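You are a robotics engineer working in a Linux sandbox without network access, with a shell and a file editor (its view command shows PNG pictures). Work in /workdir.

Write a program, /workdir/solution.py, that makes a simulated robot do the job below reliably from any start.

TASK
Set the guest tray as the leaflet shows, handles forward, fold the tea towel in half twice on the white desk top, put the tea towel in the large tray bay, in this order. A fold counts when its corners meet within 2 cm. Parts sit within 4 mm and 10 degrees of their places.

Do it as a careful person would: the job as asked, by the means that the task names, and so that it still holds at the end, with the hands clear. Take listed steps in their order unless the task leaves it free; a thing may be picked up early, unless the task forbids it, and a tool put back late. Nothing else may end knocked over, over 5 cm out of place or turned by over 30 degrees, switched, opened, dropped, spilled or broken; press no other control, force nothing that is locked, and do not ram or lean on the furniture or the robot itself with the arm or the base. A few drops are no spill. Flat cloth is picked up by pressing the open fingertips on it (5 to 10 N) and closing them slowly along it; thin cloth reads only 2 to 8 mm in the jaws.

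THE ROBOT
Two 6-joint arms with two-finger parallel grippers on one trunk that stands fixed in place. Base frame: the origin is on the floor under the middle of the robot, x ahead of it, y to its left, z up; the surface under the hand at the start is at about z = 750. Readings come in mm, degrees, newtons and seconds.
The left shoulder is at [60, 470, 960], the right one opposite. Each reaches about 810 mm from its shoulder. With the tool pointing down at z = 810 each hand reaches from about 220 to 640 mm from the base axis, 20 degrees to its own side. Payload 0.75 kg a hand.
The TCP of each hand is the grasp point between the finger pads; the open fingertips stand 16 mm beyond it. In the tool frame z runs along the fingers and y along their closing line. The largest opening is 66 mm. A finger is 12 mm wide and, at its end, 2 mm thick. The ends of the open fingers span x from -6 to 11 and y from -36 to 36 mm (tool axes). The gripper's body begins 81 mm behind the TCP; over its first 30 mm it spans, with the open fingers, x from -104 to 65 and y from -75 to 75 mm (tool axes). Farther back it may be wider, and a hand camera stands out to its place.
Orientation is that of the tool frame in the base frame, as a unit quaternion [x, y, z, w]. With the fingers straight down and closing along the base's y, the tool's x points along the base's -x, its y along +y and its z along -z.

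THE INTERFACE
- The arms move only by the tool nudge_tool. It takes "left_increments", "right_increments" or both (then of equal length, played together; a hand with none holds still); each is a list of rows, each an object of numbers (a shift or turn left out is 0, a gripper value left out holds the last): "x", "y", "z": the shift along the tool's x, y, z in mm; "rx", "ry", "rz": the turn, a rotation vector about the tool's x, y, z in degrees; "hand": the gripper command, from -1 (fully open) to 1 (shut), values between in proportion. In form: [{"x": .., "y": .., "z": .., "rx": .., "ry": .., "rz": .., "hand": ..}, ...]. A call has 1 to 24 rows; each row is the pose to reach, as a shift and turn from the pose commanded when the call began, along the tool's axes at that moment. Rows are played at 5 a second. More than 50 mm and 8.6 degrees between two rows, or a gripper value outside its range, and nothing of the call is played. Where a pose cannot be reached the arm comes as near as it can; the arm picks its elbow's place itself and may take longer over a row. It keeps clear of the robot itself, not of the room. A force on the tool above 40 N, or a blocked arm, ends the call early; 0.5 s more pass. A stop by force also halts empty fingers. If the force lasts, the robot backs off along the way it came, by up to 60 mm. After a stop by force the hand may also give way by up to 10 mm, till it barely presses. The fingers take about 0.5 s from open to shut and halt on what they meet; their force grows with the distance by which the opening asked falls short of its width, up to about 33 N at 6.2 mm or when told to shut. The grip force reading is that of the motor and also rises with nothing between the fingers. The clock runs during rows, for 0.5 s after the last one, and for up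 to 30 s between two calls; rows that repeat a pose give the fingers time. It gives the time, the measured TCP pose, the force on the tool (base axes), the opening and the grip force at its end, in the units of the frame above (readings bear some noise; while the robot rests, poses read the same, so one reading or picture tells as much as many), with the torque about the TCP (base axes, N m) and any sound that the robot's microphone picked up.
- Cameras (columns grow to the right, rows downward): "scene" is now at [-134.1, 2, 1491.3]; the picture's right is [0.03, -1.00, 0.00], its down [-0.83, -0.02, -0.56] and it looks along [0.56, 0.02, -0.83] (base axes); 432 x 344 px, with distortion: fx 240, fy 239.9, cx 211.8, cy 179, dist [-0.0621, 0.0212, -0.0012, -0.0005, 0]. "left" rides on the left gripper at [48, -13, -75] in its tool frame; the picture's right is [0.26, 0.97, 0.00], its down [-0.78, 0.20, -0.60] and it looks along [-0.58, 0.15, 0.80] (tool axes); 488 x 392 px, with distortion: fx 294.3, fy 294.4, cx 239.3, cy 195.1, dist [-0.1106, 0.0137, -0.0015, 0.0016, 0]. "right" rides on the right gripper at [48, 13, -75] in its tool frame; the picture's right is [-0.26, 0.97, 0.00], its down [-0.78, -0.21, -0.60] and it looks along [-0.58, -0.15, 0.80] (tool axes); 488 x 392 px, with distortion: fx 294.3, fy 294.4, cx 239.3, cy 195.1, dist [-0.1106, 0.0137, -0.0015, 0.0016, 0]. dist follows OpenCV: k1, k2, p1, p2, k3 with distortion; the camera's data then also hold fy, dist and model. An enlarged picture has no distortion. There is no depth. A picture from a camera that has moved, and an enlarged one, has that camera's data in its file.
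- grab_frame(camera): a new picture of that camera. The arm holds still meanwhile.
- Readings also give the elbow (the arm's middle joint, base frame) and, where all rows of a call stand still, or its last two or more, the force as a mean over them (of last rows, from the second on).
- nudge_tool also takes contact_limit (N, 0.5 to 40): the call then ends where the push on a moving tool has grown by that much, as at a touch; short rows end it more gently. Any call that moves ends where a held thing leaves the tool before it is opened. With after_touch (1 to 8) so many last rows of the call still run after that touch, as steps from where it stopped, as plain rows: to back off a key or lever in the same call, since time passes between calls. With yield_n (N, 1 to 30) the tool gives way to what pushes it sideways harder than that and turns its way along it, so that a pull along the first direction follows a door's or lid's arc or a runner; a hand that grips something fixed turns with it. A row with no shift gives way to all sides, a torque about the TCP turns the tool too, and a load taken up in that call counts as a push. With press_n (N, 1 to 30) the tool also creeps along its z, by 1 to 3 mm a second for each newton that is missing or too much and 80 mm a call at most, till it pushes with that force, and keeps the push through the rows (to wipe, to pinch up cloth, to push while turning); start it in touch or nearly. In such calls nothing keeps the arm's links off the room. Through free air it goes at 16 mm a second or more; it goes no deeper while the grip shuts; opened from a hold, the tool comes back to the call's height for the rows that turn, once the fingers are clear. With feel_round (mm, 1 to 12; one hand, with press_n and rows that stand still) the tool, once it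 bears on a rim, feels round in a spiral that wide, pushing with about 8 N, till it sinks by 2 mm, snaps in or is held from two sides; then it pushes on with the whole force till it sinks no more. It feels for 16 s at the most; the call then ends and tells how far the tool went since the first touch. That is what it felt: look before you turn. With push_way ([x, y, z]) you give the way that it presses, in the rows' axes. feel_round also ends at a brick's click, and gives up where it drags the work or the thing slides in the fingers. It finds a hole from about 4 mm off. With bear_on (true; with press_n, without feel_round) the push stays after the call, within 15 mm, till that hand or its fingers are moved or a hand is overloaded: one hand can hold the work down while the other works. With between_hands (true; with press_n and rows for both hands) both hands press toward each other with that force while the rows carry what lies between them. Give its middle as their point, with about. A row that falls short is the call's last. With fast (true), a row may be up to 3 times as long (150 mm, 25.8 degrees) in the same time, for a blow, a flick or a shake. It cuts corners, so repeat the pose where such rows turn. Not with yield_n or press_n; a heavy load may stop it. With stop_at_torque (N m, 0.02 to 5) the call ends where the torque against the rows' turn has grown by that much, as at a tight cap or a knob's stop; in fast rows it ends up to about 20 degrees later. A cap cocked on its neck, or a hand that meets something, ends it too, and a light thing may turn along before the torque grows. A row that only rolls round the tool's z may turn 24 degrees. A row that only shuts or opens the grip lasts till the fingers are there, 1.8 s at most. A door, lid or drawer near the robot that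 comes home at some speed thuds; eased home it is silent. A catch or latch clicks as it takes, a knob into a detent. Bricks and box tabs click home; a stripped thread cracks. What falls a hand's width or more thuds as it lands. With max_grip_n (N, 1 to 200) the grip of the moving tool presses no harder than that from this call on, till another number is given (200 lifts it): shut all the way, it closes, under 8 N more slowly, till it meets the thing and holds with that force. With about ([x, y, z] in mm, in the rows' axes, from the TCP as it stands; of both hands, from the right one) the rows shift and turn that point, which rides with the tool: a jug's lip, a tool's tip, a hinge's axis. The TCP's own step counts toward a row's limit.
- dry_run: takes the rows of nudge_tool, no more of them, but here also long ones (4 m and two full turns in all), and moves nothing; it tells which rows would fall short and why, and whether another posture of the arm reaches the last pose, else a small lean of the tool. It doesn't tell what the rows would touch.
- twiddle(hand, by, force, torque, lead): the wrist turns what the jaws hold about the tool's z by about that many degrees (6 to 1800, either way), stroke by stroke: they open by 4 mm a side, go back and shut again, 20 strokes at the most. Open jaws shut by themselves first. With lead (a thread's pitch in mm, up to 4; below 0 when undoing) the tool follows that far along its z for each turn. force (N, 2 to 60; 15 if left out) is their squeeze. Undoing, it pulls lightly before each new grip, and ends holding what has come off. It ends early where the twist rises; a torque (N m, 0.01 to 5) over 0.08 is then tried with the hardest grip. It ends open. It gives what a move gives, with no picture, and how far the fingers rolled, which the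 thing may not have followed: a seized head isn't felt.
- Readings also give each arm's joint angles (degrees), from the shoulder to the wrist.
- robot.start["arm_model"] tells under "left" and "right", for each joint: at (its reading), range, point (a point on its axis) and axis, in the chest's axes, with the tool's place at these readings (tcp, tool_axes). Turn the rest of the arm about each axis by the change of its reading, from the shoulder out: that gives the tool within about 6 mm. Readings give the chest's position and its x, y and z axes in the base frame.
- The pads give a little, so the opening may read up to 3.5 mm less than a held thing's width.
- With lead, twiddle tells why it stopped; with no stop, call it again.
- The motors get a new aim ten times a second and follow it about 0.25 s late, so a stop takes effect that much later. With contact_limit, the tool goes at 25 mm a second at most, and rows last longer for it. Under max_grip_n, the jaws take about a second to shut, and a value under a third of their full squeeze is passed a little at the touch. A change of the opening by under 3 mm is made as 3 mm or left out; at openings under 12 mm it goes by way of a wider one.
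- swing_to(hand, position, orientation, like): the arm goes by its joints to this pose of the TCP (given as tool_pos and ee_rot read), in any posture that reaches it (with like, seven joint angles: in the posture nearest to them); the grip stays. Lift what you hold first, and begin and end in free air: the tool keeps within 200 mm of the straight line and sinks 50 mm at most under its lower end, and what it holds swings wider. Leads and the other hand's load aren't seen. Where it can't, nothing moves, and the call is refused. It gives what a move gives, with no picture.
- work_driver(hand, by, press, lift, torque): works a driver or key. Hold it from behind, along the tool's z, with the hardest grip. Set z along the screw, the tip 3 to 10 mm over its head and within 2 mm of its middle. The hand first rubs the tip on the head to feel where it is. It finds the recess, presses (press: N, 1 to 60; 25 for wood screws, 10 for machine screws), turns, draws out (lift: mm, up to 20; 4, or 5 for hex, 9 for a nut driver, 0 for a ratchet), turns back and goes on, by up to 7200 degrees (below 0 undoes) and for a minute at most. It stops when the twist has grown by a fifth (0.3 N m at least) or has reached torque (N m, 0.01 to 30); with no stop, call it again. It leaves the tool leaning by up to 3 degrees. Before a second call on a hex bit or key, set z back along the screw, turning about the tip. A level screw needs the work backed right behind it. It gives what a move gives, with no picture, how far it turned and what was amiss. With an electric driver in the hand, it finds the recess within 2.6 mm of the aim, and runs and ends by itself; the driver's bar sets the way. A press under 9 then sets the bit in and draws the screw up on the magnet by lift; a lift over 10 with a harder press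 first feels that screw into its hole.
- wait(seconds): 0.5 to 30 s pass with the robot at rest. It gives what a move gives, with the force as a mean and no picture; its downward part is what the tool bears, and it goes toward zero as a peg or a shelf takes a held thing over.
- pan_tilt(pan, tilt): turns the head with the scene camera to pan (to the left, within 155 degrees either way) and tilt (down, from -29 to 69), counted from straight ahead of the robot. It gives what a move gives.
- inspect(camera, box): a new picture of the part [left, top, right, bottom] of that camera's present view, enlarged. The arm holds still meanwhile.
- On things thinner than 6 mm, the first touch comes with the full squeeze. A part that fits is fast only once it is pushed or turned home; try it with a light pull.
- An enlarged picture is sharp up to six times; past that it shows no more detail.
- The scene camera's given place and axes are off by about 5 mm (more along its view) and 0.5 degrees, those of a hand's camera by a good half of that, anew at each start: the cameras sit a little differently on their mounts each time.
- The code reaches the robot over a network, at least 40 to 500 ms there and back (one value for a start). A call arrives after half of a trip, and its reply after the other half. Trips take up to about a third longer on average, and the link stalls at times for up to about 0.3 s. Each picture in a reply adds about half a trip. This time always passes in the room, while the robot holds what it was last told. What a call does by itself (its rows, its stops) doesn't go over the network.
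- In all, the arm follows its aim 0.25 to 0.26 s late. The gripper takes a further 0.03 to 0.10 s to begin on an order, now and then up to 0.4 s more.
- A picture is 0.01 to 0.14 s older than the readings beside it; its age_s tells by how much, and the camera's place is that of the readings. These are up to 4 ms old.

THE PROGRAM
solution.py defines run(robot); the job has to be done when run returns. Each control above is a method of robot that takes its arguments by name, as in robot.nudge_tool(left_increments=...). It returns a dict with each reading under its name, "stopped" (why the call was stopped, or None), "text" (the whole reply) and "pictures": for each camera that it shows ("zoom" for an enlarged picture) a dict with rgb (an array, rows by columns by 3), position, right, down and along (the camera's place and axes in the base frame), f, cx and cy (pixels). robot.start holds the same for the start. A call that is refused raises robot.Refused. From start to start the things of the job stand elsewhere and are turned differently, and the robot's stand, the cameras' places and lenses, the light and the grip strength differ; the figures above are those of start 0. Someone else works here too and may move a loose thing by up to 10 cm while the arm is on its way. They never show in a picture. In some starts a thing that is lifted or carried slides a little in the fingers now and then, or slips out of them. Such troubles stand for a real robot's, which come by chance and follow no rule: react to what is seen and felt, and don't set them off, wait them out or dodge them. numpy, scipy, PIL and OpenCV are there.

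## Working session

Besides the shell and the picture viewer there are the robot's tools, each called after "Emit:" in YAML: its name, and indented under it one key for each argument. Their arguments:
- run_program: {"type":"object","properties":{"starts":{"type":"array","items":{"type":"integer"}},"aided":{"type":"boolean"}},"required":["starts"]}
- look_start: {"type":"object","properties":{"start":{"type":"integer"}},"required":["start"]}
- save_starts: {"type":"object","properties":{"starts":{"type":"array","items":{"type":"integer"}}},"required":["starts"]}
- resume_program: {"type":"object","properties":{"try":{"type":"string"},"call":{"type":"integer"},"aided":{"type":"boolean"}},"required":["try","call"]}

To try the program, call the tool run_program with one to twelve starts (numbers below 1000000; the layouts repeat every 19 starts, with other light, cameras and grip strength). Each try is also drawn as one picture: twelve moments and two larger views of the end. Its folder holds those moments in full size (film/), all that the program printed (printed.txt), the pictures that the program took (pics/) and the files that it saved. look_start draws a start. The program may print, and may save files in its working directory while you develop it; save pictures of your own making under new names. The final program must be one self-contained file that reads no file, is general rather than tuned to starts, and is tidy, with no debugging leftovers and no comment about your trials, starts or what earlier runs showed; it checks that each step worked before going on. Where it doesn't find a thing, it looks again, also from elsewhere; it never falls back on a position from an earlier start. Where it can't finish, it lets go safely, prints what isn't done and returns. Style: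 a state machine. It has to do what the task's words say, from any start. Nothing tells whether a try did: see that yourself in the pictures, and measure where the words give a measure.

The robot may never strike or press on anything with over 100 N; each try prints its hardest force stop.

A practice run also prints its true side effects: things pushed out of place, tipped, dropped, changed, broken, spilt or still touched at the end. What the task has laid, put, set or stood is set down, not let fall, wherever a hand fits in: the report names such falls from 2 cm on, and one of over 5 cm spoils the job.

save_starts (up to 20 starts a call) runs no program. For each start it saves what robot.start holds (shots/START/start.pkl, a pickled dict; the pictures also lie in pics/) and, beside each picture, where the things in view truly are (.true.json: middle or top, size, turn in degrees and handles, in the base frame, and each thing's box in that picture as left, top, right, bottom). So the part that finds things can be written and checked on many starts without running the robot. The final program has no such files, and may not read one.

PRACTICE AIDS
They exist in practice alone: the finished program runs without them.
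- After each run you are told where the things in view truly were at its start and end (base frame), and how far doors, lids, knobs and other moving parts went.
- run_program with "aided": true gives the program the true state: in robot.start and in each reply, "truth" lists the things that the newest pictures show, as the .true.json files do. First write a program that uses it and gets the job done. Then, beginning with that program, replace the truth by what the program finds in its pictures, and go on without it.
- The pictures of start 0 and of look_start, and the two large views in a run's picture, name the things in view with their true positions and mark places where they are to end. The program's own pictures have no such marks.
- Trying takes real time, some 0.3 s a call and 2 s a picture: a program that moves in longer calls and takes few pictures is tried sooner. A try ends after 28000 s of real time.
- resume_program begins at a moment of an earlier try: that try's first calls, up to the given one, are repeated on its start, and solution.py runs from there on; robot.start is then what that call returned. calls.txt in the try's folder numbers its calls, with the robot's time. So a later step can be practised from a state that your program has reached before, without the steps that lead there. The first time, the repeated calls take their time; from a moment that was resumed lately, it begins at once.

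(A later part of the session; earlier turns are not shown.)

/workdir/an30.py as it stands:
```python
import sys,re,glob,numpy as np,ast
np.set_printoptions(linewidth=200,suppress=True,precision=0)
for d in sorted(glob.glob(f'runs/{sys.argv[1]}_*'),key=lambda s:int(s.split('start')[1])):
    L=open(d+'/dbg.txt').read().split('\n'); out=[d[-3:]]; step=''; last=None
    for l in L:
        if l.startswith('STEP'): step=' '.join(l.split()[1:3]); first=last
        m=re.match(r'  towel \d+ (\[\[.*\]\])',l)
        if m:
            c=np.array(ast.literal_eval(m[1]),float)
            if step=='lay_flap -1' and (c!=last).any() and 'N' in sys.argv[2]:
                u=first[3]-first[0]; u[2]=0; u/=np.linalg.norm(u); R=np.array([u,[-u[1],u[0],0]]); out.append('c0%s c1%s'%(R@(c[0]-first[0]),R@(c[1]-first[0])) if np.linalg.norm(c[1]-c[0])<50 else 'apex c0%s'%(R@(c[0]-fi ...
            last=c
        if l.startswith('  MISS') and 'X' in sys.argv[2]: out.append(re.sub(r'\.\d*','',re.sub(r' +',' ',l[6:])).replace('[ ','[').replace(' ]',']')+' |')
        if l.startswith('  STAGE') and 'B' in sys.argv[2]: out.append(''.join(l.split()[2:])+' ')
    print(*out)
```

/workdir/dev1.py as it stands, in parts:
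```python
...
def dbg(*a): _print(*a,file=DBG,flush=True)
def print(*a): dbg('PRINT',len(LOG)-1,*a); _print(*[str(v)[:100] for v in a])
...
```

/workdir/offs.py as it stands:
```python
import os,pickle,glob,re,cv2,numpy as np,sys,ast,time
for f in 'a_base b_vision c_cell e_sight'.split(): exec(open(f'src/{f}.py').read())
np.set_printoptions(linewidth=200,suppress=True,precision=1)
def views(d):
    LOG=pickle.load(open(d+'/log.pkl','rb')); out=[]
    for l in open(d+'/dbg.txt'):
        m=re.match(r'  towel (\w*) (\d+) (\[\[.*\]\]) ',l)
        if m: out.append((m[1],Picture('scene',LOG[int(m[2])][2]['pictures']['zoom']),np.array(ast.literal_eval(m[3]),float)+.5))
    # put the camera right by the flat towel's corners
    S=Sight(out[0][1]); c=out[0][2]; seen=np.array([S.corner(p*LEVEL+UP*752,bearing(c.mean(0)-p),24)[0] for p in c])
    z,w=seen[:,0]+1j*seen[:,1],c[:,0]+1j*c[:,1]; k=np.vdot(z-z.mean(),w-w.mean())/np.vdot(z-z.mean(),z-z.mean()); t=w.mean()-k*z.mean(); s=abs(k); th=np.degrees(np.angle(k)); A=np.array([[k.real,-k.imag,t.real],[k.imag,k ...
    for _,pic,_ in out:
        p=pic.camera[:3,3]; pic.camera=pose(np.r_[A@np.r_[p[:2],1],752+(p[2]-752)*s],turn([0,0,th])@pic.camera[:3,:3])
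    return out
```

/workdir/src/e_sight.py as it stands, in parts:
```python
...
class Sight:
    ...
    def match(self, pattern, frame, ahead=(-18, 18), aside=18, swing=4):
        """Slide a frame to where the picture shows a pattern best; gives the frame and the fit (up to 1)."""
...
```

Emit:
run_program:
  starts: [456,457,458,459,460,461,462,463,464,465,466,467]
  aided: true

```text
start 456: the program ran to its end; ended at 284 s after 120 calls; force stops 0; side effects: none; picture: runs/037_start456/film.png
truly, at the start (base frame, mm): guest tray middle [401.0, 32.0, 760.0], turned -90.0 degrees; red cup holder middle [458.0, -195.0, 776.0], turned 180.0 degrees; small white cup middle [353.0, -282.0, 786.0], turned -87.0 degrees; yellow cup holder middle [294.0, -195.0, 776.0], turned 180.0 degrees; small white cup middle [441.0, -297.0, 786.0], turned -117.0 degrees; green cup holder middle [547.0, -173.0, 776.0], turned 88.0 degrees; small white cup middle [395.0, -429.0, 780.0], turned -55.0 degrees; blue cup holder middle [376.0, -195.0, 776.0], turned 180.0 degrees; small white cup middle [555.0, -249.0, 786.0], turned -85.0 degrees; tea towel middle [478.0, 403.0, 751.0], its own corners [[233.0, 465.0, 752.0], [337.0, 190.0, 751.0], [725.0, 341.0, 754.0], [615.0, 617.0, 752.0]], 99% lying open; white desk top top [507.0, 34.0, 750.0], turned -90.0 degrees; large tray bay top [346.0, 31.0, 755.0], turned -90.0 degrees; cup board middle [414.0, -250.0, 753.0], turned -90.0 degrees; tray leaflet middle [699.0, -60.0, 883.0], turned -90.0 degrees
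truly, at the end (base frame, mm): guest tray middle [401.0, 32.0, 760.0], turned -90.0 degrees; red cup holder middle [458.0, -195.0, 776.0], turned 180.0 degrees; small white cup middle [353.0, -282.0, 786.0], turned -87.0 degrees; yellow cup holder middle [294.0, -195.0, 776.0], turned 180.0 degrees; small white cup middle [441.0, -297.0, 786.0], turned -117.0 degrees; green cup holder middle [547.0, -173.0, 776.0], turned 88.0 degrees; small white cup middle [395.0, -429.0, 780.0], turned -55.0 degrees; blue cup holder middle [376.0, -195.0, 776.0], turned 180.0 degrees; small white cup middle [555.0, -249.0, 786.0], turned -85.0 degrees; tea towel middle [346.0, 24.0, 761.0], its own corners [[268.0, 117.0, 765.0], [277.0, 120.0, 756.0], [272.0, 118.0, 757.0], [272.0, 118.0, 756.0]], 24% lying open; white desk top top [507.0, 34.0, 750.0], turned -90.0 degrees; large tray bay top [346.0, 31.0, 755.0], turned -90.0 degrees; cup board middle [414.0, -250.0, 753.0], turned -90.0 degrees
gap 9
real 750 cpu 6

start 457: the program ran to its end; ended at 301 s after 109 calls; force stops 0; side effects: none; picture: runs/037_start457/film.png
truly, at the start (base frame, mm): guest tray middle [415.0, 36.0, 760.0], turned -87.0 degrees; red cup holder middle [460.0, -414.0, 770.0], turned 89.0 degrees; small white cup middle [322.0, -282.0, 786.0], turned -82.0 degrees; yellow cup holder middle [599.0, -400.0, 770.0], turned -87.0 degrees; small white cup middle [362.0, -413.0, 780.0], turned -138.0 degrees; green cup holder middle [540.0, -195.0, 776.0], turned 180.0 degrees; small white cup middle [484.0, -293.0, 786.0], turned 28.0 degrees; blue cup holder middle [376.0, -195.0, 776.0], turned 180.0 degrees; small white cup middle [460.0, -173.0, 786.0], turned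 16.0 degrees; tea towel middle [515.0, 358.0, 751.0], its own corners [[315.0, 513.0, 752.0], [301.0, 219.0, 751.0], [718.0, 202.0, 754.0], [727.0, 500.0, 752.0]], 99% lying open; white desk top top [507.0, 34.0, 750.0], turned -90.0 degrees; large tray bay top [361.0, 33.0, 755.0], turned -87.0 degrees; cup board middle [414.0, -250.0, 753.0], turned -90.0 degrees; tray leaflet middle [702.0, -59.0, 883.0], turned -88.0 degrees
truly, at the end (base frame, mm): guest tray middle [415.0, 36.0, 760.0], turned -87.0 degrees; red cup holder middle [460.0, -414.0, 770.0], turned 89.0 degrees; small white cup middle [322.0, -282.0, 786.0], turned -82.0 degrees; yellow cup holder middle [599.0, -400.0, 770.0], turned -87.0 degrees; small white cup middle [362.0, -413.0, 780.0], turned -138.0 degrees; green cup holder middle [540.0, -195.0, 776.0], turned 180.0 degrees; small white cup middle [484.0, -293.0, 786.0], turned 28.0 degrees; blue cup holder middle [376.0, -195.0, 776.0], turned 180.0 degrees; small white cup middle [460.0, -173.0, 786.0], turned 16.0 degrees; tea towel middle [363.0, 23.0, 760.0], its own corners [[283.0, 115.0, 766.0], [290.0, 113.0, 759.0], [282.0, 114.0, 757.0], [282.0, 113.0, 756.0]], 25% lying open; white desk top top [507.0, 34.0, 750.0], turned -90.0 degrees; large tray bay top [361.0, 33.0, 755.0], turned -87.0 degrees; cup board middle [414.0, -250.0, 753.0], turned -90.0 degrees
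gap 8
real 725 cpu 6

start 458: the program ran to its end; ended at 280 s after 109 calls; force stops 0; side effects: none; picture: runs/037_start458/film.png
truly, at the start (base frame, mm): guest tray middle [408.0, 26.0, 760.0], turned -93.0 degrees; red cup holder middle [467.0, -189.0, 776.0], turned -179.0 degrees; small white cup middle [305.0, -298.0, 786.0], turned -89.0 degrees; yellow cup holder middle [303.0, -193.0, 776.0], turned -179.0 degrees; small white cup middle [296.0, -388.0, 780.0], turned -143.0 degrees; green cup holder middle [467.0, -397.0, 770.0], turned -1.0 degrees; small white cup middle [583.0, -402.0, 780.0], turned 150.0 degrees; blue cup holder middle [385.0, -191.0, 776.0], turned -179.0 degrees; small white cup middle [386.0, -290.0, 786.0], turned -3.0 degrees; tea towel middle [519.0, 411.0, 751.0], its own corners [[313.0, 558.0, 752.0], [311.0, 263.0, 751.0], [728.0, 264.0, 754.0], [725.0, 561.0, 752.0]], 99% lying open; white desk top top [507.0, 34.0, 750.0], turned -90.0 degrees; large tray bay top [353.0, 29.0, 755.0], turned -93.0 degrees; cup board middle [424.0, -245.0, 753.0], turned -89.0 degrees; tray leaflet middle [699.0, -60.0, 883.0], turned -90.0 degrees
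truly, at the end (base frame, mm): guest tray middle [408.0, 26.0, 760.0], turned -93.0 degrees; red cup holder middle [467.0, -189.0, 776.0], turned -179.0 degrees; small white cup middle [305.0, -298.0, 786.0], turned -89.0 degrees; yellow cup holder middle [303.0, -193.0, 776.0], turned -179.0 degrees; small white cup middle [296.0, -388.0, 780.0], turned -143.0 degrees; green cup holder middle [467.0, -397.0, 770.0], turned -1.0 degrees; small white cup middle [583.0, -402.0, 780.0], turned 150.0 degrees; blue cup holder middle [385.0, -191.0, 776.0], turned -179.0 degrees; small white cup middle [386.0, -290.0, 786.0], turned -3.0 degrees; tea towel middle [354.0, 18.0, 760.0], its own corners [[276.0, 110.0, 769.0], [288.0, 114.0, 759.0], [283.0, 116.0, 757.0], [283.0, 115.0, 756.0]], 24% lying open; white desk top top [507.0, 34.0, 750.0], turned -90.0 degrees; large tray bay top [353.0, 29.0, 755.0], turned -93.0 degrees; cup board middle [424.0, -245.0, 753.0], turned -89.0 degrees
gap 13
real 659 cpu 6

start 459: the program ran to its end; ended at 281 s after 109 calls; force stops 0; side effects: none; picture: runs/037_start459/film.png
truly, at the start (base frame, mm): guest tray middle [401.0, 16.0, 760.0], turned -89.0 degrees; red cup holder middle [472.0, -419.0, 770.0], turned -106.0 degrees; small white cup middle [294.0, -300.0, 786.0], turned -90.0 degrees; yellow cup holder middle [294.0, -195.0, 776.0], turned 180.0 degrees; small white cup middle [460.0, -302.0, 786.0], turned -69.0 degrees; green cup holder middle [478.0, -196.0, 776.0], turned 119.0 degrees; small white cup middle [674.0, -350.0, 780.0], turned 1.0 degrees; blue cup holder middle [376.0, -195.0, 776.0], turned 180.0 degrees; small white cup middle [540.0, -300.0, 786.0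], turned -90.0 degrees; tea towel middle [502.0, 405.0, 751.0], its own corners [[327.0, 587.0, 752.0], [270.0, 297.0, 751.0], [680.0, 222.0, 754.0], [732.0, 515.0, 752.0]], 99% lying open; white desk top top [507.0, 34.0, 750.0], turned -90.0 degrees; large tray bay top [346.0, 15.0, 755.0], turned -89.0 degrees; cup board middle [414.0, -250.0, 753.0], turned -90.0 degrees; tray leaflet middle [704.0, -37.0, 883.0], turned -88.0 degrees
truly, at the end (base frame, mm): guest tray middle [401.0, 16.0, 760.0], turned -89.0 degrees; red cup holder middle [472.0, -419.0, 770.0], turned -106.0 degrees; small white cup middle [294.0, -300.0, 786.0], turned -90.0 degrees; yellow cup holder middle [294.0, -195.0, 776.0], turned 180.0 degrees; small white cup middle [460.0, -302.0, 786.0], turned -69.0 degrees; green cup holder middle [478.0, -196.0, 776.0], turned 119.0 degrees; small white cup middle [674.0, -350.0, 780.0], turned 1.0 degrees; blue cup holder middle [376.0, -195.0, 776.0], turned 180.0 degrees; small white cup middle [540.0, -300.0, 786.0], turned -90.0 degrees; tea towel middle [347.0, -1.0, 760.0], its own corners [[267.0, 91.0, 773.0], [272.0, 98.0, 756.0], [270.0, 87.0, 757.0], [273.0, 89.0, 756.0]], 25% lying open; white desk top top [507.0, 34.0, 750.0], turned -90.0 degrees; large tray bay top [346.0, 15.0, 755.0], turned -89.0 degrees; cup board middle [414.0, -250.0, 753.0], turned -90.0 degrees
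gap 11
real 672 cpu 6

start 460: the program ran to its end; ended at 276 s after 109 calls; force stops 0; side effects: none; picture: runs/037_start460/film.png
truly, at the start (base frame, mm): guest tray middle [408.0, 18.0, 760.0], turned -93.0 degrees; red cup holder middle [521.0, -428.0, 770.0], turned -84.0 degrees; small white cup middle [294.0, -300.0, 786.0], turned -90.0 degrees; yellow cup holder middle [350.0, -421.0, 770.0], turned 107.0 degrees; small white cup middle [386.0, -288.0, 786.0], turned -80.0 degrees; green cup holder middle [540.0, -195.0, 776.0], turned -180.0 degrees; small white cup middle [696.0, -331.0, 780.0], turned -74.0 degrees; blue cup holder middle [376.0, -195.0, 776.0], turned -180.0 degrees; small white cup middle [485.0, -294.0, 786.0], turned -11.0 degrees; tea towel middle [503.0, 400.0, 751.0], its own corners [[328.0, 583.0, 752.0], [271.0, 293.0, 751.0], [681.0, 217.0, 754.0], [733.0, 509.0, 752.0]], 99% lying open; white desk top top [507.0, 35.0, 750.0], turned -90.0 degrees; large tray bay top [354.0, 21.0, 755.0], turned -93.0 degrees; tray leaflet middle [703.0, -58.0, 883.0], turned -89.0 degrees
truly, at the end (base frame, mm): guest tray middle [408.0, 18.0, 760.0], turned -93.0 degrees; red cup holder middle [521.0, -428.0, 770.0], turned -84.0 degrees; small white cup middle [294.0, -300.0, 786.0], turned -90.0 degrees; yellow cup holder middle [350.0, -421.0, 770.0], turned 107.0 degrees; small white cup middle [386.0, -288.0, 786.0], turned -80.0 degrees; green cup holder middle [540.0, -195.0, 776.0], turned -180.0 degrees; small white cup middle [696.0, -331.0, 780.0], turned -74.0 degrees; blue cup holder middle [376.0, -195.0, 776.0], turned -180.0 degrees; small white cup middle [485.0, -294.0,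 786.0], turned -11.0 degrees; tea towel middle [351.0, 7.0, 759.0], its own corners [[274.0, 107.0, 767.0], [280.0, 101.0, 758.0], [276.0, 98.0, 762.0], [274.0, 101.0, 756.0]], 25% lying open; white desk top top [507.0, 35.0, 750.0], turned -90.0 degrees; large tray bay top [354.0, 21.0, 755.0], turned -93.0 degrees; cup board middle [414.0, -250.0, 753.0], turned -90.0 degrees
gap 9
real 766 cpu 6

start 461: the program ran to its end; ended at 291 s after 122 calls; force stops 0; side effects: none; picture: runs/037_start461/film.png
truly, at the start (base frame, mm): guest tray middle [409.0, 30.0, 760.0], turned -94.0 degrees; red cup holder middle [458.0, -195.0, 776.0], turned 180.0 degrees; small white cup middle [396.0, -416.0, 780.0], turned 88.0 degrees; yellow cup holder middle [294.0, -195.0, 776.0], turned 180.0 degrees; small white cup middle [377.0, -239.0, 786.0], turned -73.0 degrees; green cup holder middle [540.0, -195.0, 776.0], turned 180.0 degrees; small white cup middle [539.0, -286.0, 786.0], turned -11.0 degrees; blue cup holder middle [487.0, -430.0, 770.0], turned -19.0 degrees; small white cup middle [675.0, -388.0, 780.0], turned 112.0 degrees; tea towel middle [488.0, 351.0, 751.0], its own corners [[265.0, 469.0, 752.0], [300.0, 178.0, 756.0], [714.0, 232.0, 754.0], [672.0, 526.0, 752.0]], 99% lying open; white desk top top [507.0, 34.0, 750.0], turned -90.0 degrees; large tray bay top [355.0, 34.0, 755.0], turned -94.0 degrees; tray leaflet middle [699.0, -60.0, 883.0], turned -90.0 degrees
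truly, at the end (base frame, mm): guest tray middle [415.0, 35.0, 760.0], turned -96.0 degrees; red cup holder middle [458.0, -195.0, 776.0], turned 180.0 degrees; small white cup middle [396.0, -416.0, 780.0], turned 88.0 degrees; yellow cup holder middle [294.0, -195.0, 776.0], turned 180.0 degrees; small white cup middle [377.0, -239.0, 786.0], turned -73.0 degrees; green cup holder middle [540.0, -195.0, 776.0], turned 180.0 degrees; small white cup middle [539.0, -286.0, 786.0], turned -11.0 degrees; blue cup holder middle [487.0, -430.0, 770.0], turned -19.0 degrees; small white cup middle [675.0, -388.0, 780.0], turned 112.0 degrees; tea towel middle [354.0, 22.0, 761.0], its own corners [[287.0, 123.0, 771.0], [294.0, 124.0, 758.0], [288.0, 118.0, 763.0], [290.0, 122.0, 756.0]], 24% lying open; white desk top top [507.0, 34.0, 750.0], turned -90.0 degrees; large tray bay top [361.0, 41.0, 755.0], turned -96.0 degrees; cup board middle [414.0, -250.0, 753.0], turned -90.0 degrees
lay_far_flap: the fingers hold no cloth
gap 8
real 732 cpu 6

start 462: the program ran to its end; ended at 349 s after 141 calls; force stops 0; side effects: none; picture: runs/037_start462/film.png
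truly, at the start (base frame, mm): guest tray middle [364.0, -30.0, 760.0], turned -90.0 degrees; red cup holder middle [281.0, -451.0, 770.0], turned 72.0 degrees; small white cup middle [244.0, -350.0, 786.0], turned -90.0 degrees; yellow cup holder middle [244.0, -245.0, 776.0], turned 180.0 degrees; small white cup middle [384.0, -339.0, 786.0], turned 169.0 degrees; green cup holder middle [439.0, -239.0, 776.0], turned 54.0 degrees; small white cup middle [450.0, -468.0, 780.0], turned 2.0 degrees; blue cup holder middle [326.0, -245.0, 776.0], turned 180.0 degrees; small white cup middle [666.0, -360.0, 780.0], turned -66.0 degrees; tea towel middle [487.0, 371.0, 751.0], its own corners [[303.0, 545.0, 752.0], [260.0, 253.0, 751.0], [673.0, 196.0, 754.0], [712.0, 491.0, 752.0]], 99% lying open; white desk top top [457.0, -16.0, 750.0], turned -90.0 degrees; large tray bay top [309.0, -30.0, 755.0], turned -90.0 degrees; cup board middle [364.0, -300.0, 753.0], turned -90.0 degrees; tray leaflet middle [648.0, -92.0, 883.0], turned -88.0 degrees
truly, at the end (base frame, mm): guest tray middle [364.0, -30.0, 760.0], turned -90.0 degrees; red cup holder middle [281.0, -451.0, 770.0], turned 72.0 degrees; small white cup middle [244.0, -350.0, 786.0], turned -90.0 degrees; yellow cup holder middle [244.0, -245.0, 776.0], turned 180.0 degrees; small white cup middle [384.0, -339.0, 786.0], turned 169.0 degrees; green cup holder middle [439.0, -239.0, 776.0], turned 54.0 degrees; small white cup middle [450.0, -468.0, 780.0], turned 2.0 degrees; blue cup holder middle [326.0, -245.0, 776.0], turned 180.0 degrees; small white cup middle [666.0, -360.0, 780.0], turned -66.0 degrees; tea towel middle [312.0, -35.0, 760.0], its own corners [[234.0, 60.0, 773.0], [238.0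, 66.0, 756.0], [234.0, 51.0, 760.0], [241.0, 55.0, 756.0]], 26% lying open; white desk top top [457.0, -16.0, 750.0], turned -90.0 degrees; large tray bay top [309.0, -30.0, 755.0], turned -90.0 degrees; cup board middle [364.0, -300.0, 753.0], turned -90.0 degrees
gap 16
real 790 cpu 8

start 463: the program ran to its end; ended at 253 s after 110 calls; force stops 0; side effects: none; picture: runs/037_start463/film.png
truly, at the start (base frame, mm): guest tray middle [400.0, 49.0, 760.0], turned -93.0 degrees; red cup holder middle [450.0, -175.0, 776.0], turned 179.0 degrees; small white cup middle [456.0, -429.0, 780.0], turned 83.0 degrees; yellow cup holder middle [287.0, -171.0, 776.0], turned 179.0 degrees; small white cup middle [458.0, -267.0, 786.0], turned -6.0 degrees; green cup holder middle [643.0, -411.0, 770.0], turned 89.0 degrees; small white cup middle [542.0, -251.0, 786.0], turned 152.0 degrees; blue cup holder middle [365.0, -168.0, 776.0], turned 9.0 degrees; small white cup middle [546.0, -170.0, 786.0], turned -87.0 degrees; tea towel middle [495.0, 405.0, 751.0], its own corners [[340.0, 605.0, 752.0], [253.0, 323.0, 751.0], [653.0, 204.0, 754.0], [735.0, 490.0, 752.0]], 99% lying open; white desk top top [507.0, 35.0, 750.0], turned -90.0 degrees; large tray bay top [346.0, 52.0, 755.0], turned -93.0 degrees
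truly, at the end (base frame, mm): guest tray middle [400.0, 49.0, 760.0], turned -93.0 degrees; red cup holder middle [450.0, -175.0, 776.0], turned 179.0 degrees; small white cup middle [456.0, -429.0, 780.0], turned 83.0 degrees; yellow cup holder middle [287.0, -171.0, 776.0], turned 179.0 degrees; small white cup middle [458.0, -267.0, 786.0], turned -6.0 degrees; green cup holder middle [643.0, -411.0, 770.0], turned 89.0 degrees; small white cup middle [542.0, -251.0, 786.0], turned 152.0 degrees; blue cup holder middle [365.0, -168.0, 776.0], turned 9.0 degrees; small white cup middle [546.0, -170.0, 786.0], turned -87.0 degrees; tea towel middle [347.0, 45.0, 761.0], its own corners [[275.0, 141.0, 773.0], [283.0, 144.0, 757.0], [274.0, 142.0, 757.0], [278.0, 143.0, 756.0]], 24% lying open; white desk top top [507.0, 35.0, 750.0], turned -90.0 degrees; large tray bay top [346.0, 52.0, 755.0], turned -93.0 degrees; cup board middle [405.0, -229.0, 753.0], turned -91.0 degrees
truly, parts that move: upper desk drawer slides from 0 (shut) to 270 (open) mm: 0 at the start, 0 to 0 on the way, 0 at the end
gap 9
real 671 cpu 6

start 464: the program ran to its end; ended at 290 s after 121 calls; force stops 0; side effects: none; picture: runs/037_start464/film.png
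truly, at the start (base frame, mm): guest tray middle [368.0, -18.0, 760.0], turned -87.0 degrees; red cup holder middle [415.0, -346.0, 776.0], turned -95.0 degrees; small white cup middle [249.0, -481.0, 780.0], turned 68.0 degrees; yellow cup holder middle [244.0, -245.0, 776.0], turned 180.0 degrees; small white cup middle [326.0, -350.0, 786.0], turned -90.0 degrees; green cup holder middle [456.0, -252.0, 776.0], turned 19.0 degrees; small white cup middle [334.0, -480.0, 780.0], turned -171.0 degrees; blue cup holder middle [329.0, -236.0, 776.0], turned -94.0 degrees; small white cup middle [621.0, -379.0, 780.0], turned 63.0 degrees; tea towel middle [464.0, 397.0, 751.0], its own corners [[247.0, 527.0, 752.0], [268.0, 233.0, 751.0], [684.0, 267.0, 754.0], [657.0, 563.0, 752.0]], 99% lying open; white desk top top [457.0, -16.0, 750.0], turned -90.0 degrees; large tray bay top [314.0, -20.0, 755.0], turned -87.0 degrees; cup board middle [364.0, -300.0, 753.0], turned -90.0 degrees; tray leaflet middle [651.0, -101.0, 883.0], turned -90.0 degrees
truly, at the end (base frame, mm): guest tray middle [368.0, -18.0, 760.0], turned -87.0 degrees; red cup holder middle [415.0, -346.0, 776.0], turned -95.0 degrees; small white cup middle [249.0, -481.0, 780.0], turned 68.0 degrees; yellow cup holder middle [244.0, -245.0, 776.0], turned 180.0 degrees; small white cup middle [326.0, -350.0, 786.0], turned -90.0 degrees; green cup holder middle [456.0, -252.0, 776.0], turned 19.0 degrees; small white cup middle [334.0, -480.0, 780.0], turned -171.0 degrees; blue cup holder middle [329.0, -236.0, 776.0], turned -94.0 degrees; small white cup middle [621.0, -379.0, 780.0], turned 63.0 degrees; tea towel middle [313.0, -27.0, 761.0], its own corners [[234.0, 64.0, 769.0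], [242.0, 62.0, 759.0], [231.0, 66.0, 757.0], [240.0, 66.0, 756.0]], 24% lying open; white desk top top [457.0, -16.0, 750.0], turned -90.0 degrees; large tray bay top [314.0, -20.0, 755.0], turned -87.0 degrees; cup board middle [364.0, -300.0, 753.0], turned -90.0 degrees
gap 12
real 682 cpu 6

start 465: the program ran to its end; ended at 300 s after 123 calls; force stops 0; side effects: none; picture: runs/037_start465/film.png
truly, at the start (base frame, mm): guest tray middle [370.0, -31.0, 760.0], turned -87.0 degrees; red cup holder middle [408.0, -245.0, 776.0], turned -180.0 degrees; small white cup middle [266.0, -355.0, 786.0], turned -90.0 degrees; yellow cup holder middle [244.0, -245.0, 776.0], turned -180.0 degrees; small white cup middle [468.0, -463.0, 780.0], turned 154.0 degrees; green cup holder middle [490.0, -245.0, 776.0], turned -180.0 degrees; small white cup middle [351.0, -343.0, 786.0], turned 120.0 degrees; blue cup holder middle [326.0, -245.0, 776.0], turned -180.0 degrees; small white cup middle [490.0, -350.0, 786.0], turned -90.0 degrees; tea towel middle [444.0, 373.0, 751.0], its own corners [[221.0, 493.0, 752.0], [256.0, 200.0, 751.0], [669.0, 253.0, 754.0], [629.0, 548.0, 752.0]], 99% lying open; white desk top top [457.0, -16.0, 750.0], turned -90.0 degrees; large tray bay top [316.0, -33.0, 755.0], turned -87.0 degrees; cup board middle [364.0, -300.0, 753.0], turned -90.0 degrees; tray leaflet middle [659.0, -105.0, 883.0], turned -90.0 degrees
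truly, at the end (base frame, mm): guest tray middle [370.0, -31.0, 760.0], turned -87.0 degrees; red cup holder middle [408.0, -245.0, 776.0], turned -180.0 degrees; small white cup middle [266.0, -355.0, 786.0], turned -90.0 degrees; yellow cup holder middle [244.0, -245.0, 776.0], turned -180.0 degrees; small white cup middle [468.0, -463.0, 780.0], turned 154.0 degrees; green cup holder middle [490.0, -245.0, 776.0], turned -180.0 degrees; small white cup middle [351.0, -343.0, 786.0], turned 120.0 degrees; blue cup holder middle [326.0, -245.0, 776.0], turned -180.0 degrees; small white cup middle [490.0, -350.0, 786.0], turned -90.0 degrees; tea towel middle [318.0, -40.0, 761.0], its own corners [[238.0, 51.0, 771.0], [244.0, 52.0, 759.0], [238.0, 47.0, 762.0], [242.0, 52.0, 756.0]], 24% lying open; white desk top top [457.0, -16.0, 750.0], turned -90.0 degrees; large tray bay top [316.0, -33.0, 755.0], turned -87.0 degrees; cup board middle [364.0, -300.0, 753.0], turned -90.0 degrees
gap 8
real 734 cpu 6

start 466: the program ran to its end; ended at 290 s after 121 calls; force stops 0; side effects: none; picture: runs/037_start466/film.png
truly, at the start (base frame, mm): guest tray middle [395.0, 26.0, 760.0], turned -92.0 degrees; red cup holder middle [444.0, -190.0, 776.0], turned -178.0 degrees; small white cup middle [452.0, -409.0, 780.0], turned 20.0 degrees; yellow cup holder middle [280.0, -195.0, 776.0], turned -178.0 degrees; small white cup middle [318.0, -336.0, 786.0], turned -35.0 degrees; green cup holder middle [525.0, -188.0, 776.0], turned -178.0 degrees; small white cup middle [414.0, -286.0, 786.0], turned 117.0 degrees; blue cup holder middle [362.0, -193.0, 776.0], turned -178.0 degrees; small white cup middle [599.0, -389.0, 780.0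], turned 2.0 degrees; tea towel middle [518.0, 359.0, 751.0], its own corners [[303.0, 492.0, 752.0], [320.0, 198.0, 751.0], [736.0, 225.0, 754.0], [714.0, 522.0, 752.0]], 99% lying open; white desk top top [507.0, 35.0, 750.0], turned -90.0 degrees; large tray bay top [341.0, 27.0, 755.0], turned -92.0 degrees; cup board middle [401.0, -246.0, 753.0], turned -88.0 degrees; tray leaflet middle [704.0, -74.0, 883.0], turned -89.0 degrees
truly, at the end (base frame, mm): guest tray middle [395.0, 26.0, 760.0], turned -92.0 degrees; red cup holder middle [444.0, -190.0, 776.0], turned -178.0 degrees; small white cup middle [452.0, -409.0, 780.0], turned 20.0 degrees; yellow cup holder middle [280.0, -195.0, 776.0], turned -178.0 degrees; small white cup middle [318.0, -336.0, 786.0], turned -35.0 degrees; green cup holder middle [525.0, -188.0, 776.0], turned -178.0 degrees; small white cup middle [414.0, -286.0, 786.0], turned 117.0 degrees; blue cup holder middle [362.0, -193.0, 776.0], turned -178.0 degrees; small white cup middle [599.0, -389.0, 780.0], turned 2.0 degrees; tea towel middle [344.0, 22.0, 761.0], its own corners [[284.0, 143.0, 769.0], [289.0, 155.0, 756.0], [259.0, 84.0, 758.0], [272.0, 91.0, 756.0]], 28% lying open; white desk top top [507.0, 35.0, 750.0], turned -90.0 degrees; large tray bay top [341.0, 27.0, 755.0], turned -92.0 degrees; cup board middle [401.0, -246.0, 753.0], turned -88.0 degrees
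gap 77
real 764 cpu 7

start 467: the program ran to its end; ended at 272 s after 108 calls; force stops 0; side effects: none; picture: runs/037_start467/film.png
truly, at the start (base frame, mm): guest tray middle [399.0, 32.0, 760.0], turned -87.0 degrees; red cup holder middle [445.0, -179.0, 776.0], turned 179.0 degrees; small white cup middle [317.0, -272.0, 786.0], turned -57.0 degrees; yellow cup holder middle [281.0, -178.0, 776.0], turned 179.0 degrees; small white cup middle [348.0, -384.0, 780.0], turned 157.0 degrees; green cup holder middle [523.0, -247.0, 776.0], turned 7.0 degrees; small white cup middle [444.0, -284.0, 786.0], turned -91.0 degrees; blue cup holder middle [363.0, -179.0, 776.0], turned 179.0 degrees; small white cup middle [526.0, -342.0, 783.0], turned 169.0 degrees; tea towel middle [525.0, 413.0, 751.0], its own corners [[300.0, 528.0, 752.0], [340.0, 236.0, 751.0], [753.0, 298.0, 754.0], [707.0, 591.0, 752.0]], 99% lying open; white desk top top [507.0, 34.0, 750.0], turned -90.0 degrees; large tray bay top [345.0, 29.0, 755.0], turned -87.0 degrees; cup board middle [401.0, -234.0, 753.0], turned -91.0 degrees; tray leaflet middle [702.0, -35.0, 883.0], turned -88.0 degrees
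truly, at the end (base frame, mm): guest tray middle [399.0, 32.0, 760.0], turned -87.0 degrees; red cup holder middle [445.0, -179.0, 776.0], turned 179.0 degrees; small white cup middle [317.0, -272.0, 786.0], turned -57.0 degrees; yellow cup holder middle [281.0, -178.0, 776.0], turned 179.0 degrees; small white cup middle [348.0, -384.0, 780.0], turned 157.0 degrees; green cup holder middle [523.0, -247.0, 776.0], turned 7.0 degrees; small white cup middle [444.0, -284.0, 786.0], turned -91.0 degrees; blue cup holder middle [363.0, -179.0, 776.0], turned 179.0 degrees; small white cup middle [526.0, -342.0, 783.0], turned 169.0 degrees; tea towel middle [342.0, 18.0, 761.0], its own corners [[259.0, 110.0, 766.0], [269.0, 111.0, 756.0], [265.0, 103.0, 757.0], [271.0, 114.0, 756.0]], 24% lying open; white desk top top [507.0, 34.0, 750.0], turned -90.0 degrees; large tray bay top [345.0, 29.0, 755.0], turned -87.0 degrees; cup board middle [401.0, -234.0, 753.0], turned -91.0 degrees
gap 13
real 743 cpu 6
```

```bash
cd /workdir && python3 cmp4.py 037 && python3 an30.py 037 XB; cat sv6.py | head -30; cat sv2.py
```

```text
456/0 sl 413x299/1.00 M/2.3 -208,-186 N/2.2 (9,-5) F/1.8 (12,-4)(2,-2) X/3.4 (9,-4)(2,-6)(2,-2)=10/11 B/6.5 (-1,4)(2,-5)(0,0)=9/13
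457/1 M/2.4 -209,-179 N/2.4 (7,-8) F/1.8 (13,-4)(3,-2) X/4.5 (10,-7)(2,-9)(2,-2)=12/14 B/6.6 (2,-1)(0,-8)(1,0)=8/10
458/2 M/2.4 -206,-185 N/1.7 (5,-10) F/2.0 (11,-7)(2,-3) X/6.5 (-2,-2)(0,-9)(1,-2)=9/14 B/6.5 (-5,7)(-1,-5)(1,0)=12/16
459/3 M/2.3 -211,-180 N/1.9 (5,-11) F/1.9 (12,-6)(1,0) X/3.0 (3,0)(5,-4)(0,2)=8/18 B/7.2 (2,6)(9,1)(-2,3)=11/19
460/4 M/1.9 -213,-181 N/1.9 (8,-9) F/1.9 (13,-7)(-6,-8) X/3.4 (13,-5)(4,-8)(-2,-5)=14/16 B/9.0 (6,0)(0,-6)(-3,-2)=9/12
461/5 M/2.1 -210,-182 N/2.0 (8,-9) F !_fingers_hold_no_cloth (8,-9)(-164,-188) F/5.0 (11,-7)(-15,-9) X/2.9 (5,-1)(6,-6)(-4,-1)=10/15 B/6.6 (1,3)(2,-4)(-4,2)=8/15
462/6 M/2.1 -206,-179 N/1.8 (5,-8) F/1.8 (10,-4)(-8,-2) X/3.0 (9,2)(13,1)(-2,6)=16/22 cuff (9,2)(13,1)(-2,6)=16/22 cuff (9,2)(13,0)(-2,6)=16/22 cuff (9,2)(13,1)(-2,6)=16/22 B/6.0 (5,7)(11,3)(-4,7)=15/19
463/7 M/2.2 -210,-180 N/1.8 (7,-8) F/1.8 (10,-6)(2,2) X/6.0 (4,-2)(7,-6)(0,3)=11/21 B/6.0 (-2,3)(1,-5)(-1,4)=9/18
464/8 sl 411x300/1.00 M/2.2 -208,-167 N/1.9 (8,-10) F/1.9 (16,-4)(4,6) X/6.8 (8,0)(0,-4)(3,7)=11/14 B/8.2 (-2,6)(-4,-2)(0,9)=11/14
465/9 sl 411x299/1.00 M/2.0 -205,-184 N/2.0 (5,-9) F/2.0 (11,-7)(-6,0) X/5.6 (1,-1)(4,-4)(-6,3)=11/19 B/4.8 (-1,4)(0,-2)(-5,4)=7/15
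466/10 M/2.1 -206,-179 N/1.6 (6,-3) F/1.8 (9,-1)(2,2) X/3.0 (57,-15)(67,-19)(-4,8)=75/76 B/4.4 (52,-12)(64,-17)(-7,13)=77/77
467/11 M/2.1 -210,-185 N/1.9 (9,-8) F/1.9 (11,-7)(1,1) X/4.0 (10,4)(6,-5)(-1,2)=10/14 B/5.0 (-4,12)(-3,2)(-11,6)=12/16
456  [1 -3] drag -1 c3 [-0 -7] |
457  [-1 -3] drag 0 c3 [-0 -1] |
458  [-6 3] drag -3 c3 [9 -7] |
459  [-3 -1] drag -1 c3 [-1 -10] |
460  [4 -6] drag -1 c3 [-4 0] |
461  [-7 3] drag 6 c3 [0 -3] |
462  [-11 -2] drag 4 c3 [-9 -12] |  [-5 -0] drag 6 c3 [-6 -12] |
463  [-9 -1] drag 5 c3 [4 -18] |
464  [-0 -1] drag 5 c3 [2 -18] |
465  [-6 2] drag -3 c3 [2 -8] |
466  [-26 -3] drag 22 c3 [7 -16] |  [-17 -0] drag 28 c3 [-1 -9] |  [-49 -6] drag 28 c3 [-23 -5] |
467  [-1 6] drag 4 c3 [-0 0] |
# sv6.py RUN starts: all pictures of the last fold_across, in the strip's frame
exec(open('offs.py').read())
rows=[]; run=sys.argv[1]; S=float(os.environ.get('S',1.2))
for n in sys.argv[2:]:
    d=f'runs/{run}_start{n}'
    LOG=pickle.load(open(d+'/log.pkl','rb')); SEEN={i:(cam,c) for i,cam,c in pickle.load(open(d+'/seen.pkl','rb'))}; ims=[]; step=''; idx=[]
    for l in open(d+'/dbg.txt'):
        if l.startswith('STEP'):
            step=l.split()[1]
            if step=='fold_across': idx=[last]; bear=sb
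        if l.startswith('  towel'):
            last=int(l.split()[1])
            if step=='fold_across': idx.append(last)
        if l.startswith('SURVEY') and 'BAY' not in l: sb=float(l.split()[-1])
    idx=idx[:-2]+idx[-1:]
    m=SEEN[idx[0]][1][3]-200*heading(bear)-70*heading(bear+90); H=440
    for i in idx[1:]:
        pic=Picture('scene',LOG[i][2]['pictures']['zoom']); pic.camera,c=SEEN[i]
        s,t=np.meshgrid(np.arange(H/2,-H/2+40,-S),np.arange(125,-125,-S),indexing='ij'); pts=m+s[...,None]*heading(bear)+t[...,None]*heading(bear+90); pts[...,2]=758
        rgb=sample(pic.rgb,pic.pixels(pts)); im=np.clip(rgb*150/np.median(rgb),0,255).astype(np.uint8)[:,:,::-1].copy(); cv2.putText(im,f'{n} {i}',(3,12),0,.4,(0,0,255),1)
        for j,p in enumerate(c):
            o=pic.camera[:3,3]; p=o+(p-o)*(758-o[2])/(p[2]-o[2]); q=(int((125-(p-m)@heading(bear+90))/S),int((H/2-(p-m)@heading(bear))/S)); cv2.circle(im,q,2,[(0,0,255),(255,0,0),(0,160,255),(255,0,255)][j],-1)
        ims.append(im)
    rows+=ims
k=9; rows+=[rows[0]*0]*(-len(rows)%k) if len(rows)>k else []
cv2.imwrite('v/a.png',np.vstack([np.hstack(rows[i:i+k]) for i in range(0,len(rows),k)]))
# sv2.py RUN step[#n],.. [starts]: raw survey pictures after the given steps
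exec(open('offs.py').read())
cols=[]; run=sys.argv[1]; S=float(os.environ.get('S',1.25))
for d in sorted(glob.glob(f'runs/{run}_*'),key=lambda s:int(s.split('start')[1])):
    n=d.split('start')[1]
    if sys.argv[3:] and n not in sys.argv[3:]: continue
    LOG=pickle.load(open(d+'/log.pkl','rb')); SEEN={i:(cam,c) for i,cam,c in pickle.load(open(d+'/seen.pkl','rb'))}; ims=[]; step='begin'; L={}
    for l in open(d+'/dbg.txt'):
        if l.startswith('STEP'): w=l.split(); step=dict(slide='sl',carry_middle='M',lay_flap='F' if w[2:3]==['1'] else 'N',fold_across='X',open_cuff='C',move_to_bay='B').get(w[1],w[1])
        if l.startswith('SURVEY'): L.setdefault(step,[]).append(int(l.split()[1]))
    for tag in sys.argv[2].split(','):
        name,_,k=tag.partition('#'); H=250 if name in'XCB' else 470; Wd=250 if name not in('sl','begin') else 250
        if name not in L or int(k or -1)>=len(L[name]): ims.append(np.zeros((int(np.ceil(H/S)),int(np.ceil(Wd/S)),3),np.uint8)); continue
        i=L[name][int(k or -1)]; pic=Picture('scene',LOG[i][2]['pictures']['zoom']); pic.camera,c=SEEN[i]; o=Sight(pic).outline(); m=(o.min(0)+o.max(0))/2
        s,t=np.meshgrid(np.arange(H/2,-H/2,-S),np.arange(Wd/2,-Wd/2,-S),indexing='ij'); pts=m+s[...,None]*[1,0,0]+t[...,None]*[0,1,0]; pts[...,2]=756
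        rgb=sample(pic.rgb,pic.pixels(pts)); im=np.clip(rgb*150/np.median(rgb),0,255).astype(np.uint8)[:,:,::-1].copy(); cv2.putText(im,f'{n} {tag}',(3,12),0,.4,(0,0,255),1); ims.append(im)
    cols.append(np.vstack(ims))
cv2.imwrite('v/a.png',np.hstack(cols))
```

```bash
cd /workdir && python3 sv6.py 037 466 462 && grep -A28 "STEP fold_across" runs/037_start466/dbg.txt | cut -c1-150
```

```text
STEP fold_across 0
    pressed 78 [-2.3  1.3 -2.7] roll 1.7
    hold 79 [324.6 439.7 751. ] 3.0
    closed 3.0
    hold 80 [328.4 441.8 824.4] 3.0
    hold 81 [348.8 441.5 969.9] 3.0
  towel 82 [[321, 490, 966], [327, 495, 977], [592, 515, 757], [596, 509, 751]] 0.32 986.0
    match [-131.2  -23.3] 3.8 fit 0.93
    hold 84 [570.9 446.3 766.5] 3.0
  towel 85 [[545, 496, 762], [551, 500, 773], [592, 515, 757], [596, 509, 751]] 0.24 808.0
    match [ 4. -3.] -0.0 fit 0.87
  MISS [-26.  -3.] drag 22.0 c3 [  7.8 -16.3]
    hold 87 [349.6 439.3 992.3] 3.0
  towel 88 [[331, 490, 980], [333, 493, 993], [560, 516, 757], [564, 510, 751]] 0.28 1009.0
    match [-152.3    3.3] -0.5 fit 0.77
    hold 90 [565.2 446.1 768. ] 3.0
  towel 91 [[540, 496, 765], [549, 501, 775], [562, 518, 755], [565, 511, 751]] 0.23 810.0
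    match [-10.2  -0.3] -4.5 fit 0.88
  MISS [-17.8  -0.3] drag 28.0 c3 [-1.8 -9.3]
    hold 93 [ 348.4  440.6 1005. ] 3.0
  towel 94 [[330, 491, 992], [334, 496, 1006], [549, 518, 756], [553, 511, 751]] 0.27 1021.0
    match [-140.1   46.9] -7.2 fit 0.65
    hold 96 [578.5 441.8 768.5] 3.0
  towel 97 [[560, 495, 763], [572, 498, 771], [548, 522, 753], [552, 513, 751]] 0.26 785.0
    match [21.6 -6.7] -9.2 fit 0.84
  MISS [-49.6  -6.7] drag 28.0 c3 [-23.3  -5.1]
  towel 102 [[609, 498, 767], [619, 494, 751], [548, 521, 754], [552, 513, 751]] 0.3 768.0
  towel 103 [[609, 498, 767], [619, 494, 751], [548, 521, 754], [552, 513, 751]] 0.3 768.0
SURVEY 103 [[609, 498, 767], [619, 494, 751], [548, 521, 754], [552, 513, 751]] 240x156/0.96 at [382.5 514. ] 0
```

View /workdir/v/a.png

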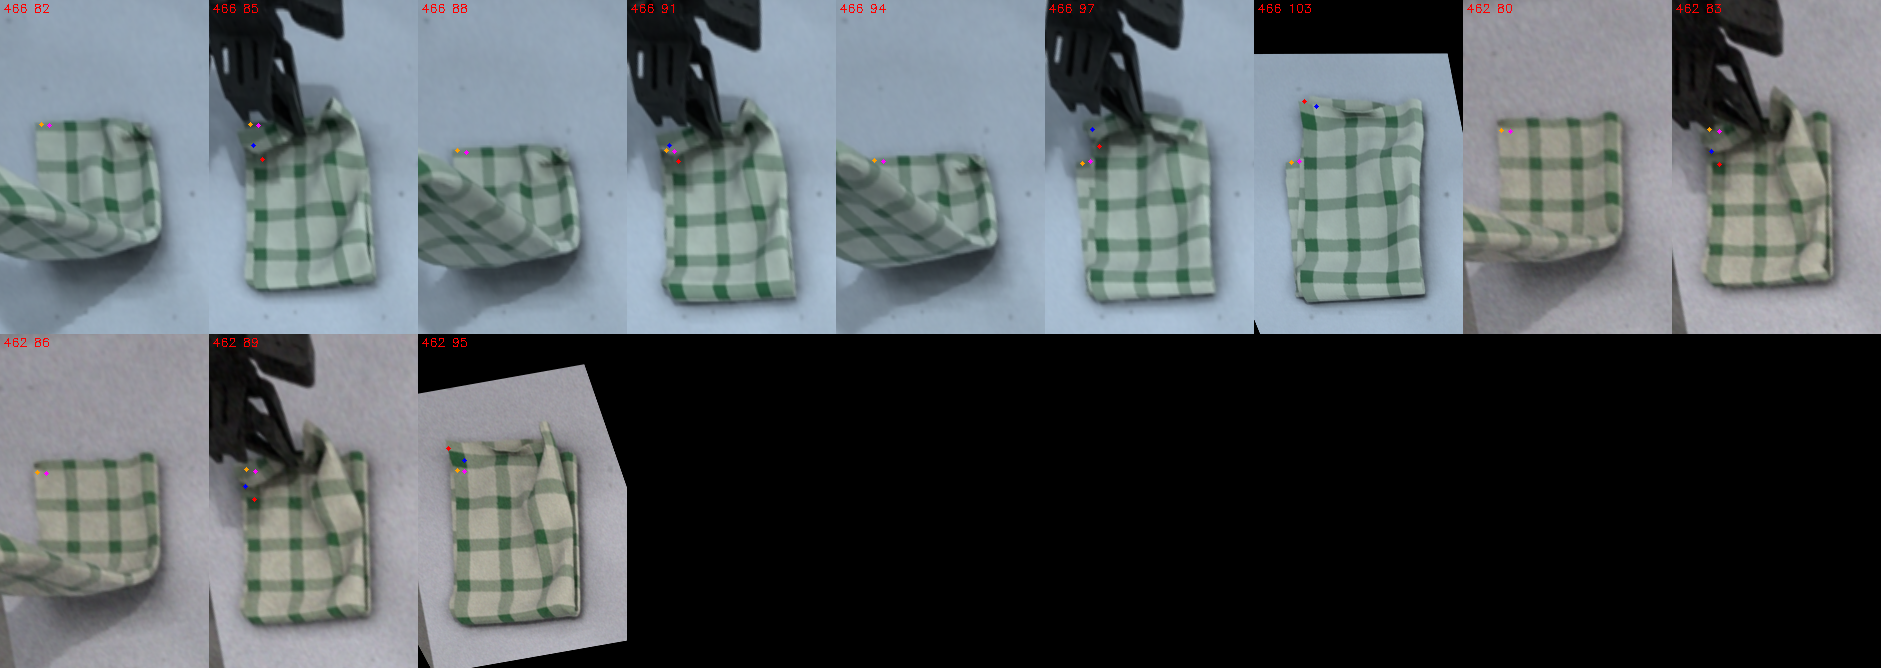

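```bash
cd /workdir && cat > an38.py <<'EOF'
import sys,re,glob,numpy as np,ast
nums=lambda t:[float(x) for x in re.findall(r'-?\d+\.?\d*',t)]
for run in sys.argv[1:]:
  out=[]
  for d in sorted(glob.glob(f'runs/{run}_*')):
    C=[];step=''
    for l in open(d+'/dbg.txt'):
        if l.startswith('STEP'): step=l.split()[1]; n=0
        m=re.match(r'  towel \d+ (\[\[.*\]\])',l)
        if m: C.append(np.array(ast.literal_eval(m[1]),float))
        if l.startswith('SURVEY') and 'BAY' not in l: b=np.radians(float(l.split()[-1])); u=np.array([np.cos(b),np.sin(b),0])
        if l.startswith('  MISS'):
            v=nums(l)
            out.append('%s:%d/%d'%(d[-3:],round((C[-1][3]-C[-2][3])@u),v[2]))
  print(run,*out)
EOF
python3 an38.py 032 033 034 035 036 037
```

```text
032 361:2/-42 361:4/-25 362:7/-68 362:6/-68 364:1/-49 364:4/-46 366:2/-51 366:4/-46 368:1/-61 368:0/-68 369:0/-59 370:1/-71 370:0/-84 373:0/-51 375:4/-55 376:10/-80 376:7/-81 379:4/-61
033 380:4/-60 381:6/-64 383:3/-80 383:0/-97 384:3/-70 384:4/-67 386:0/-60 386:5/-49 387:5/-57 387:1/-61 388:1/-58 388:1/-57 390:5/-58 390:7/-55 391:3/-83 391:1/-74 393:4/-67 393:5/-63 396:3/-55 397:10/-64 397:1/-69
034 399:9/13 400:0/-1 401:0/-6 401:0/-6 401:0/7 402:1/0 402:4/4 405:0/0 405:0/0 406:0/0 406:0/-2 407:6/8 407:9/18 407:6/24 408:1/1 411:0/2 411:0/6 411:0/10 413:5/6 414:0/0 417:0/0 417:0/-3 417:0/-2
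035 418:0/-3 419:2/0 419:1/-2 420:0/4 421:0/-6 422:1/-2 424:1/2 425:1/-1 428:3/3 429:2/2 430:1/-3 432:1/2 432:1/1 433:0/-3
036 437:3/-1 437:0/-3 437:0/-4 438:2/1 439:2/2 439:0/1 440:0/-2 441:1/2 443:3/7 444:0/-3 444:0/-2 446:1/0 446:1/0 446:1/0 448:0/-3 449:1/-1 451:0/-4 455:2/1
037 456:1/-1 457:0/0 458:0/-3 459:0/-1 460:0/-1 461:0/6 462:0/4 462:3/6 463:0/5 464:5/5 465:0/-3 466:0/22 466:1/28 466:-1/28 467:0/4
```

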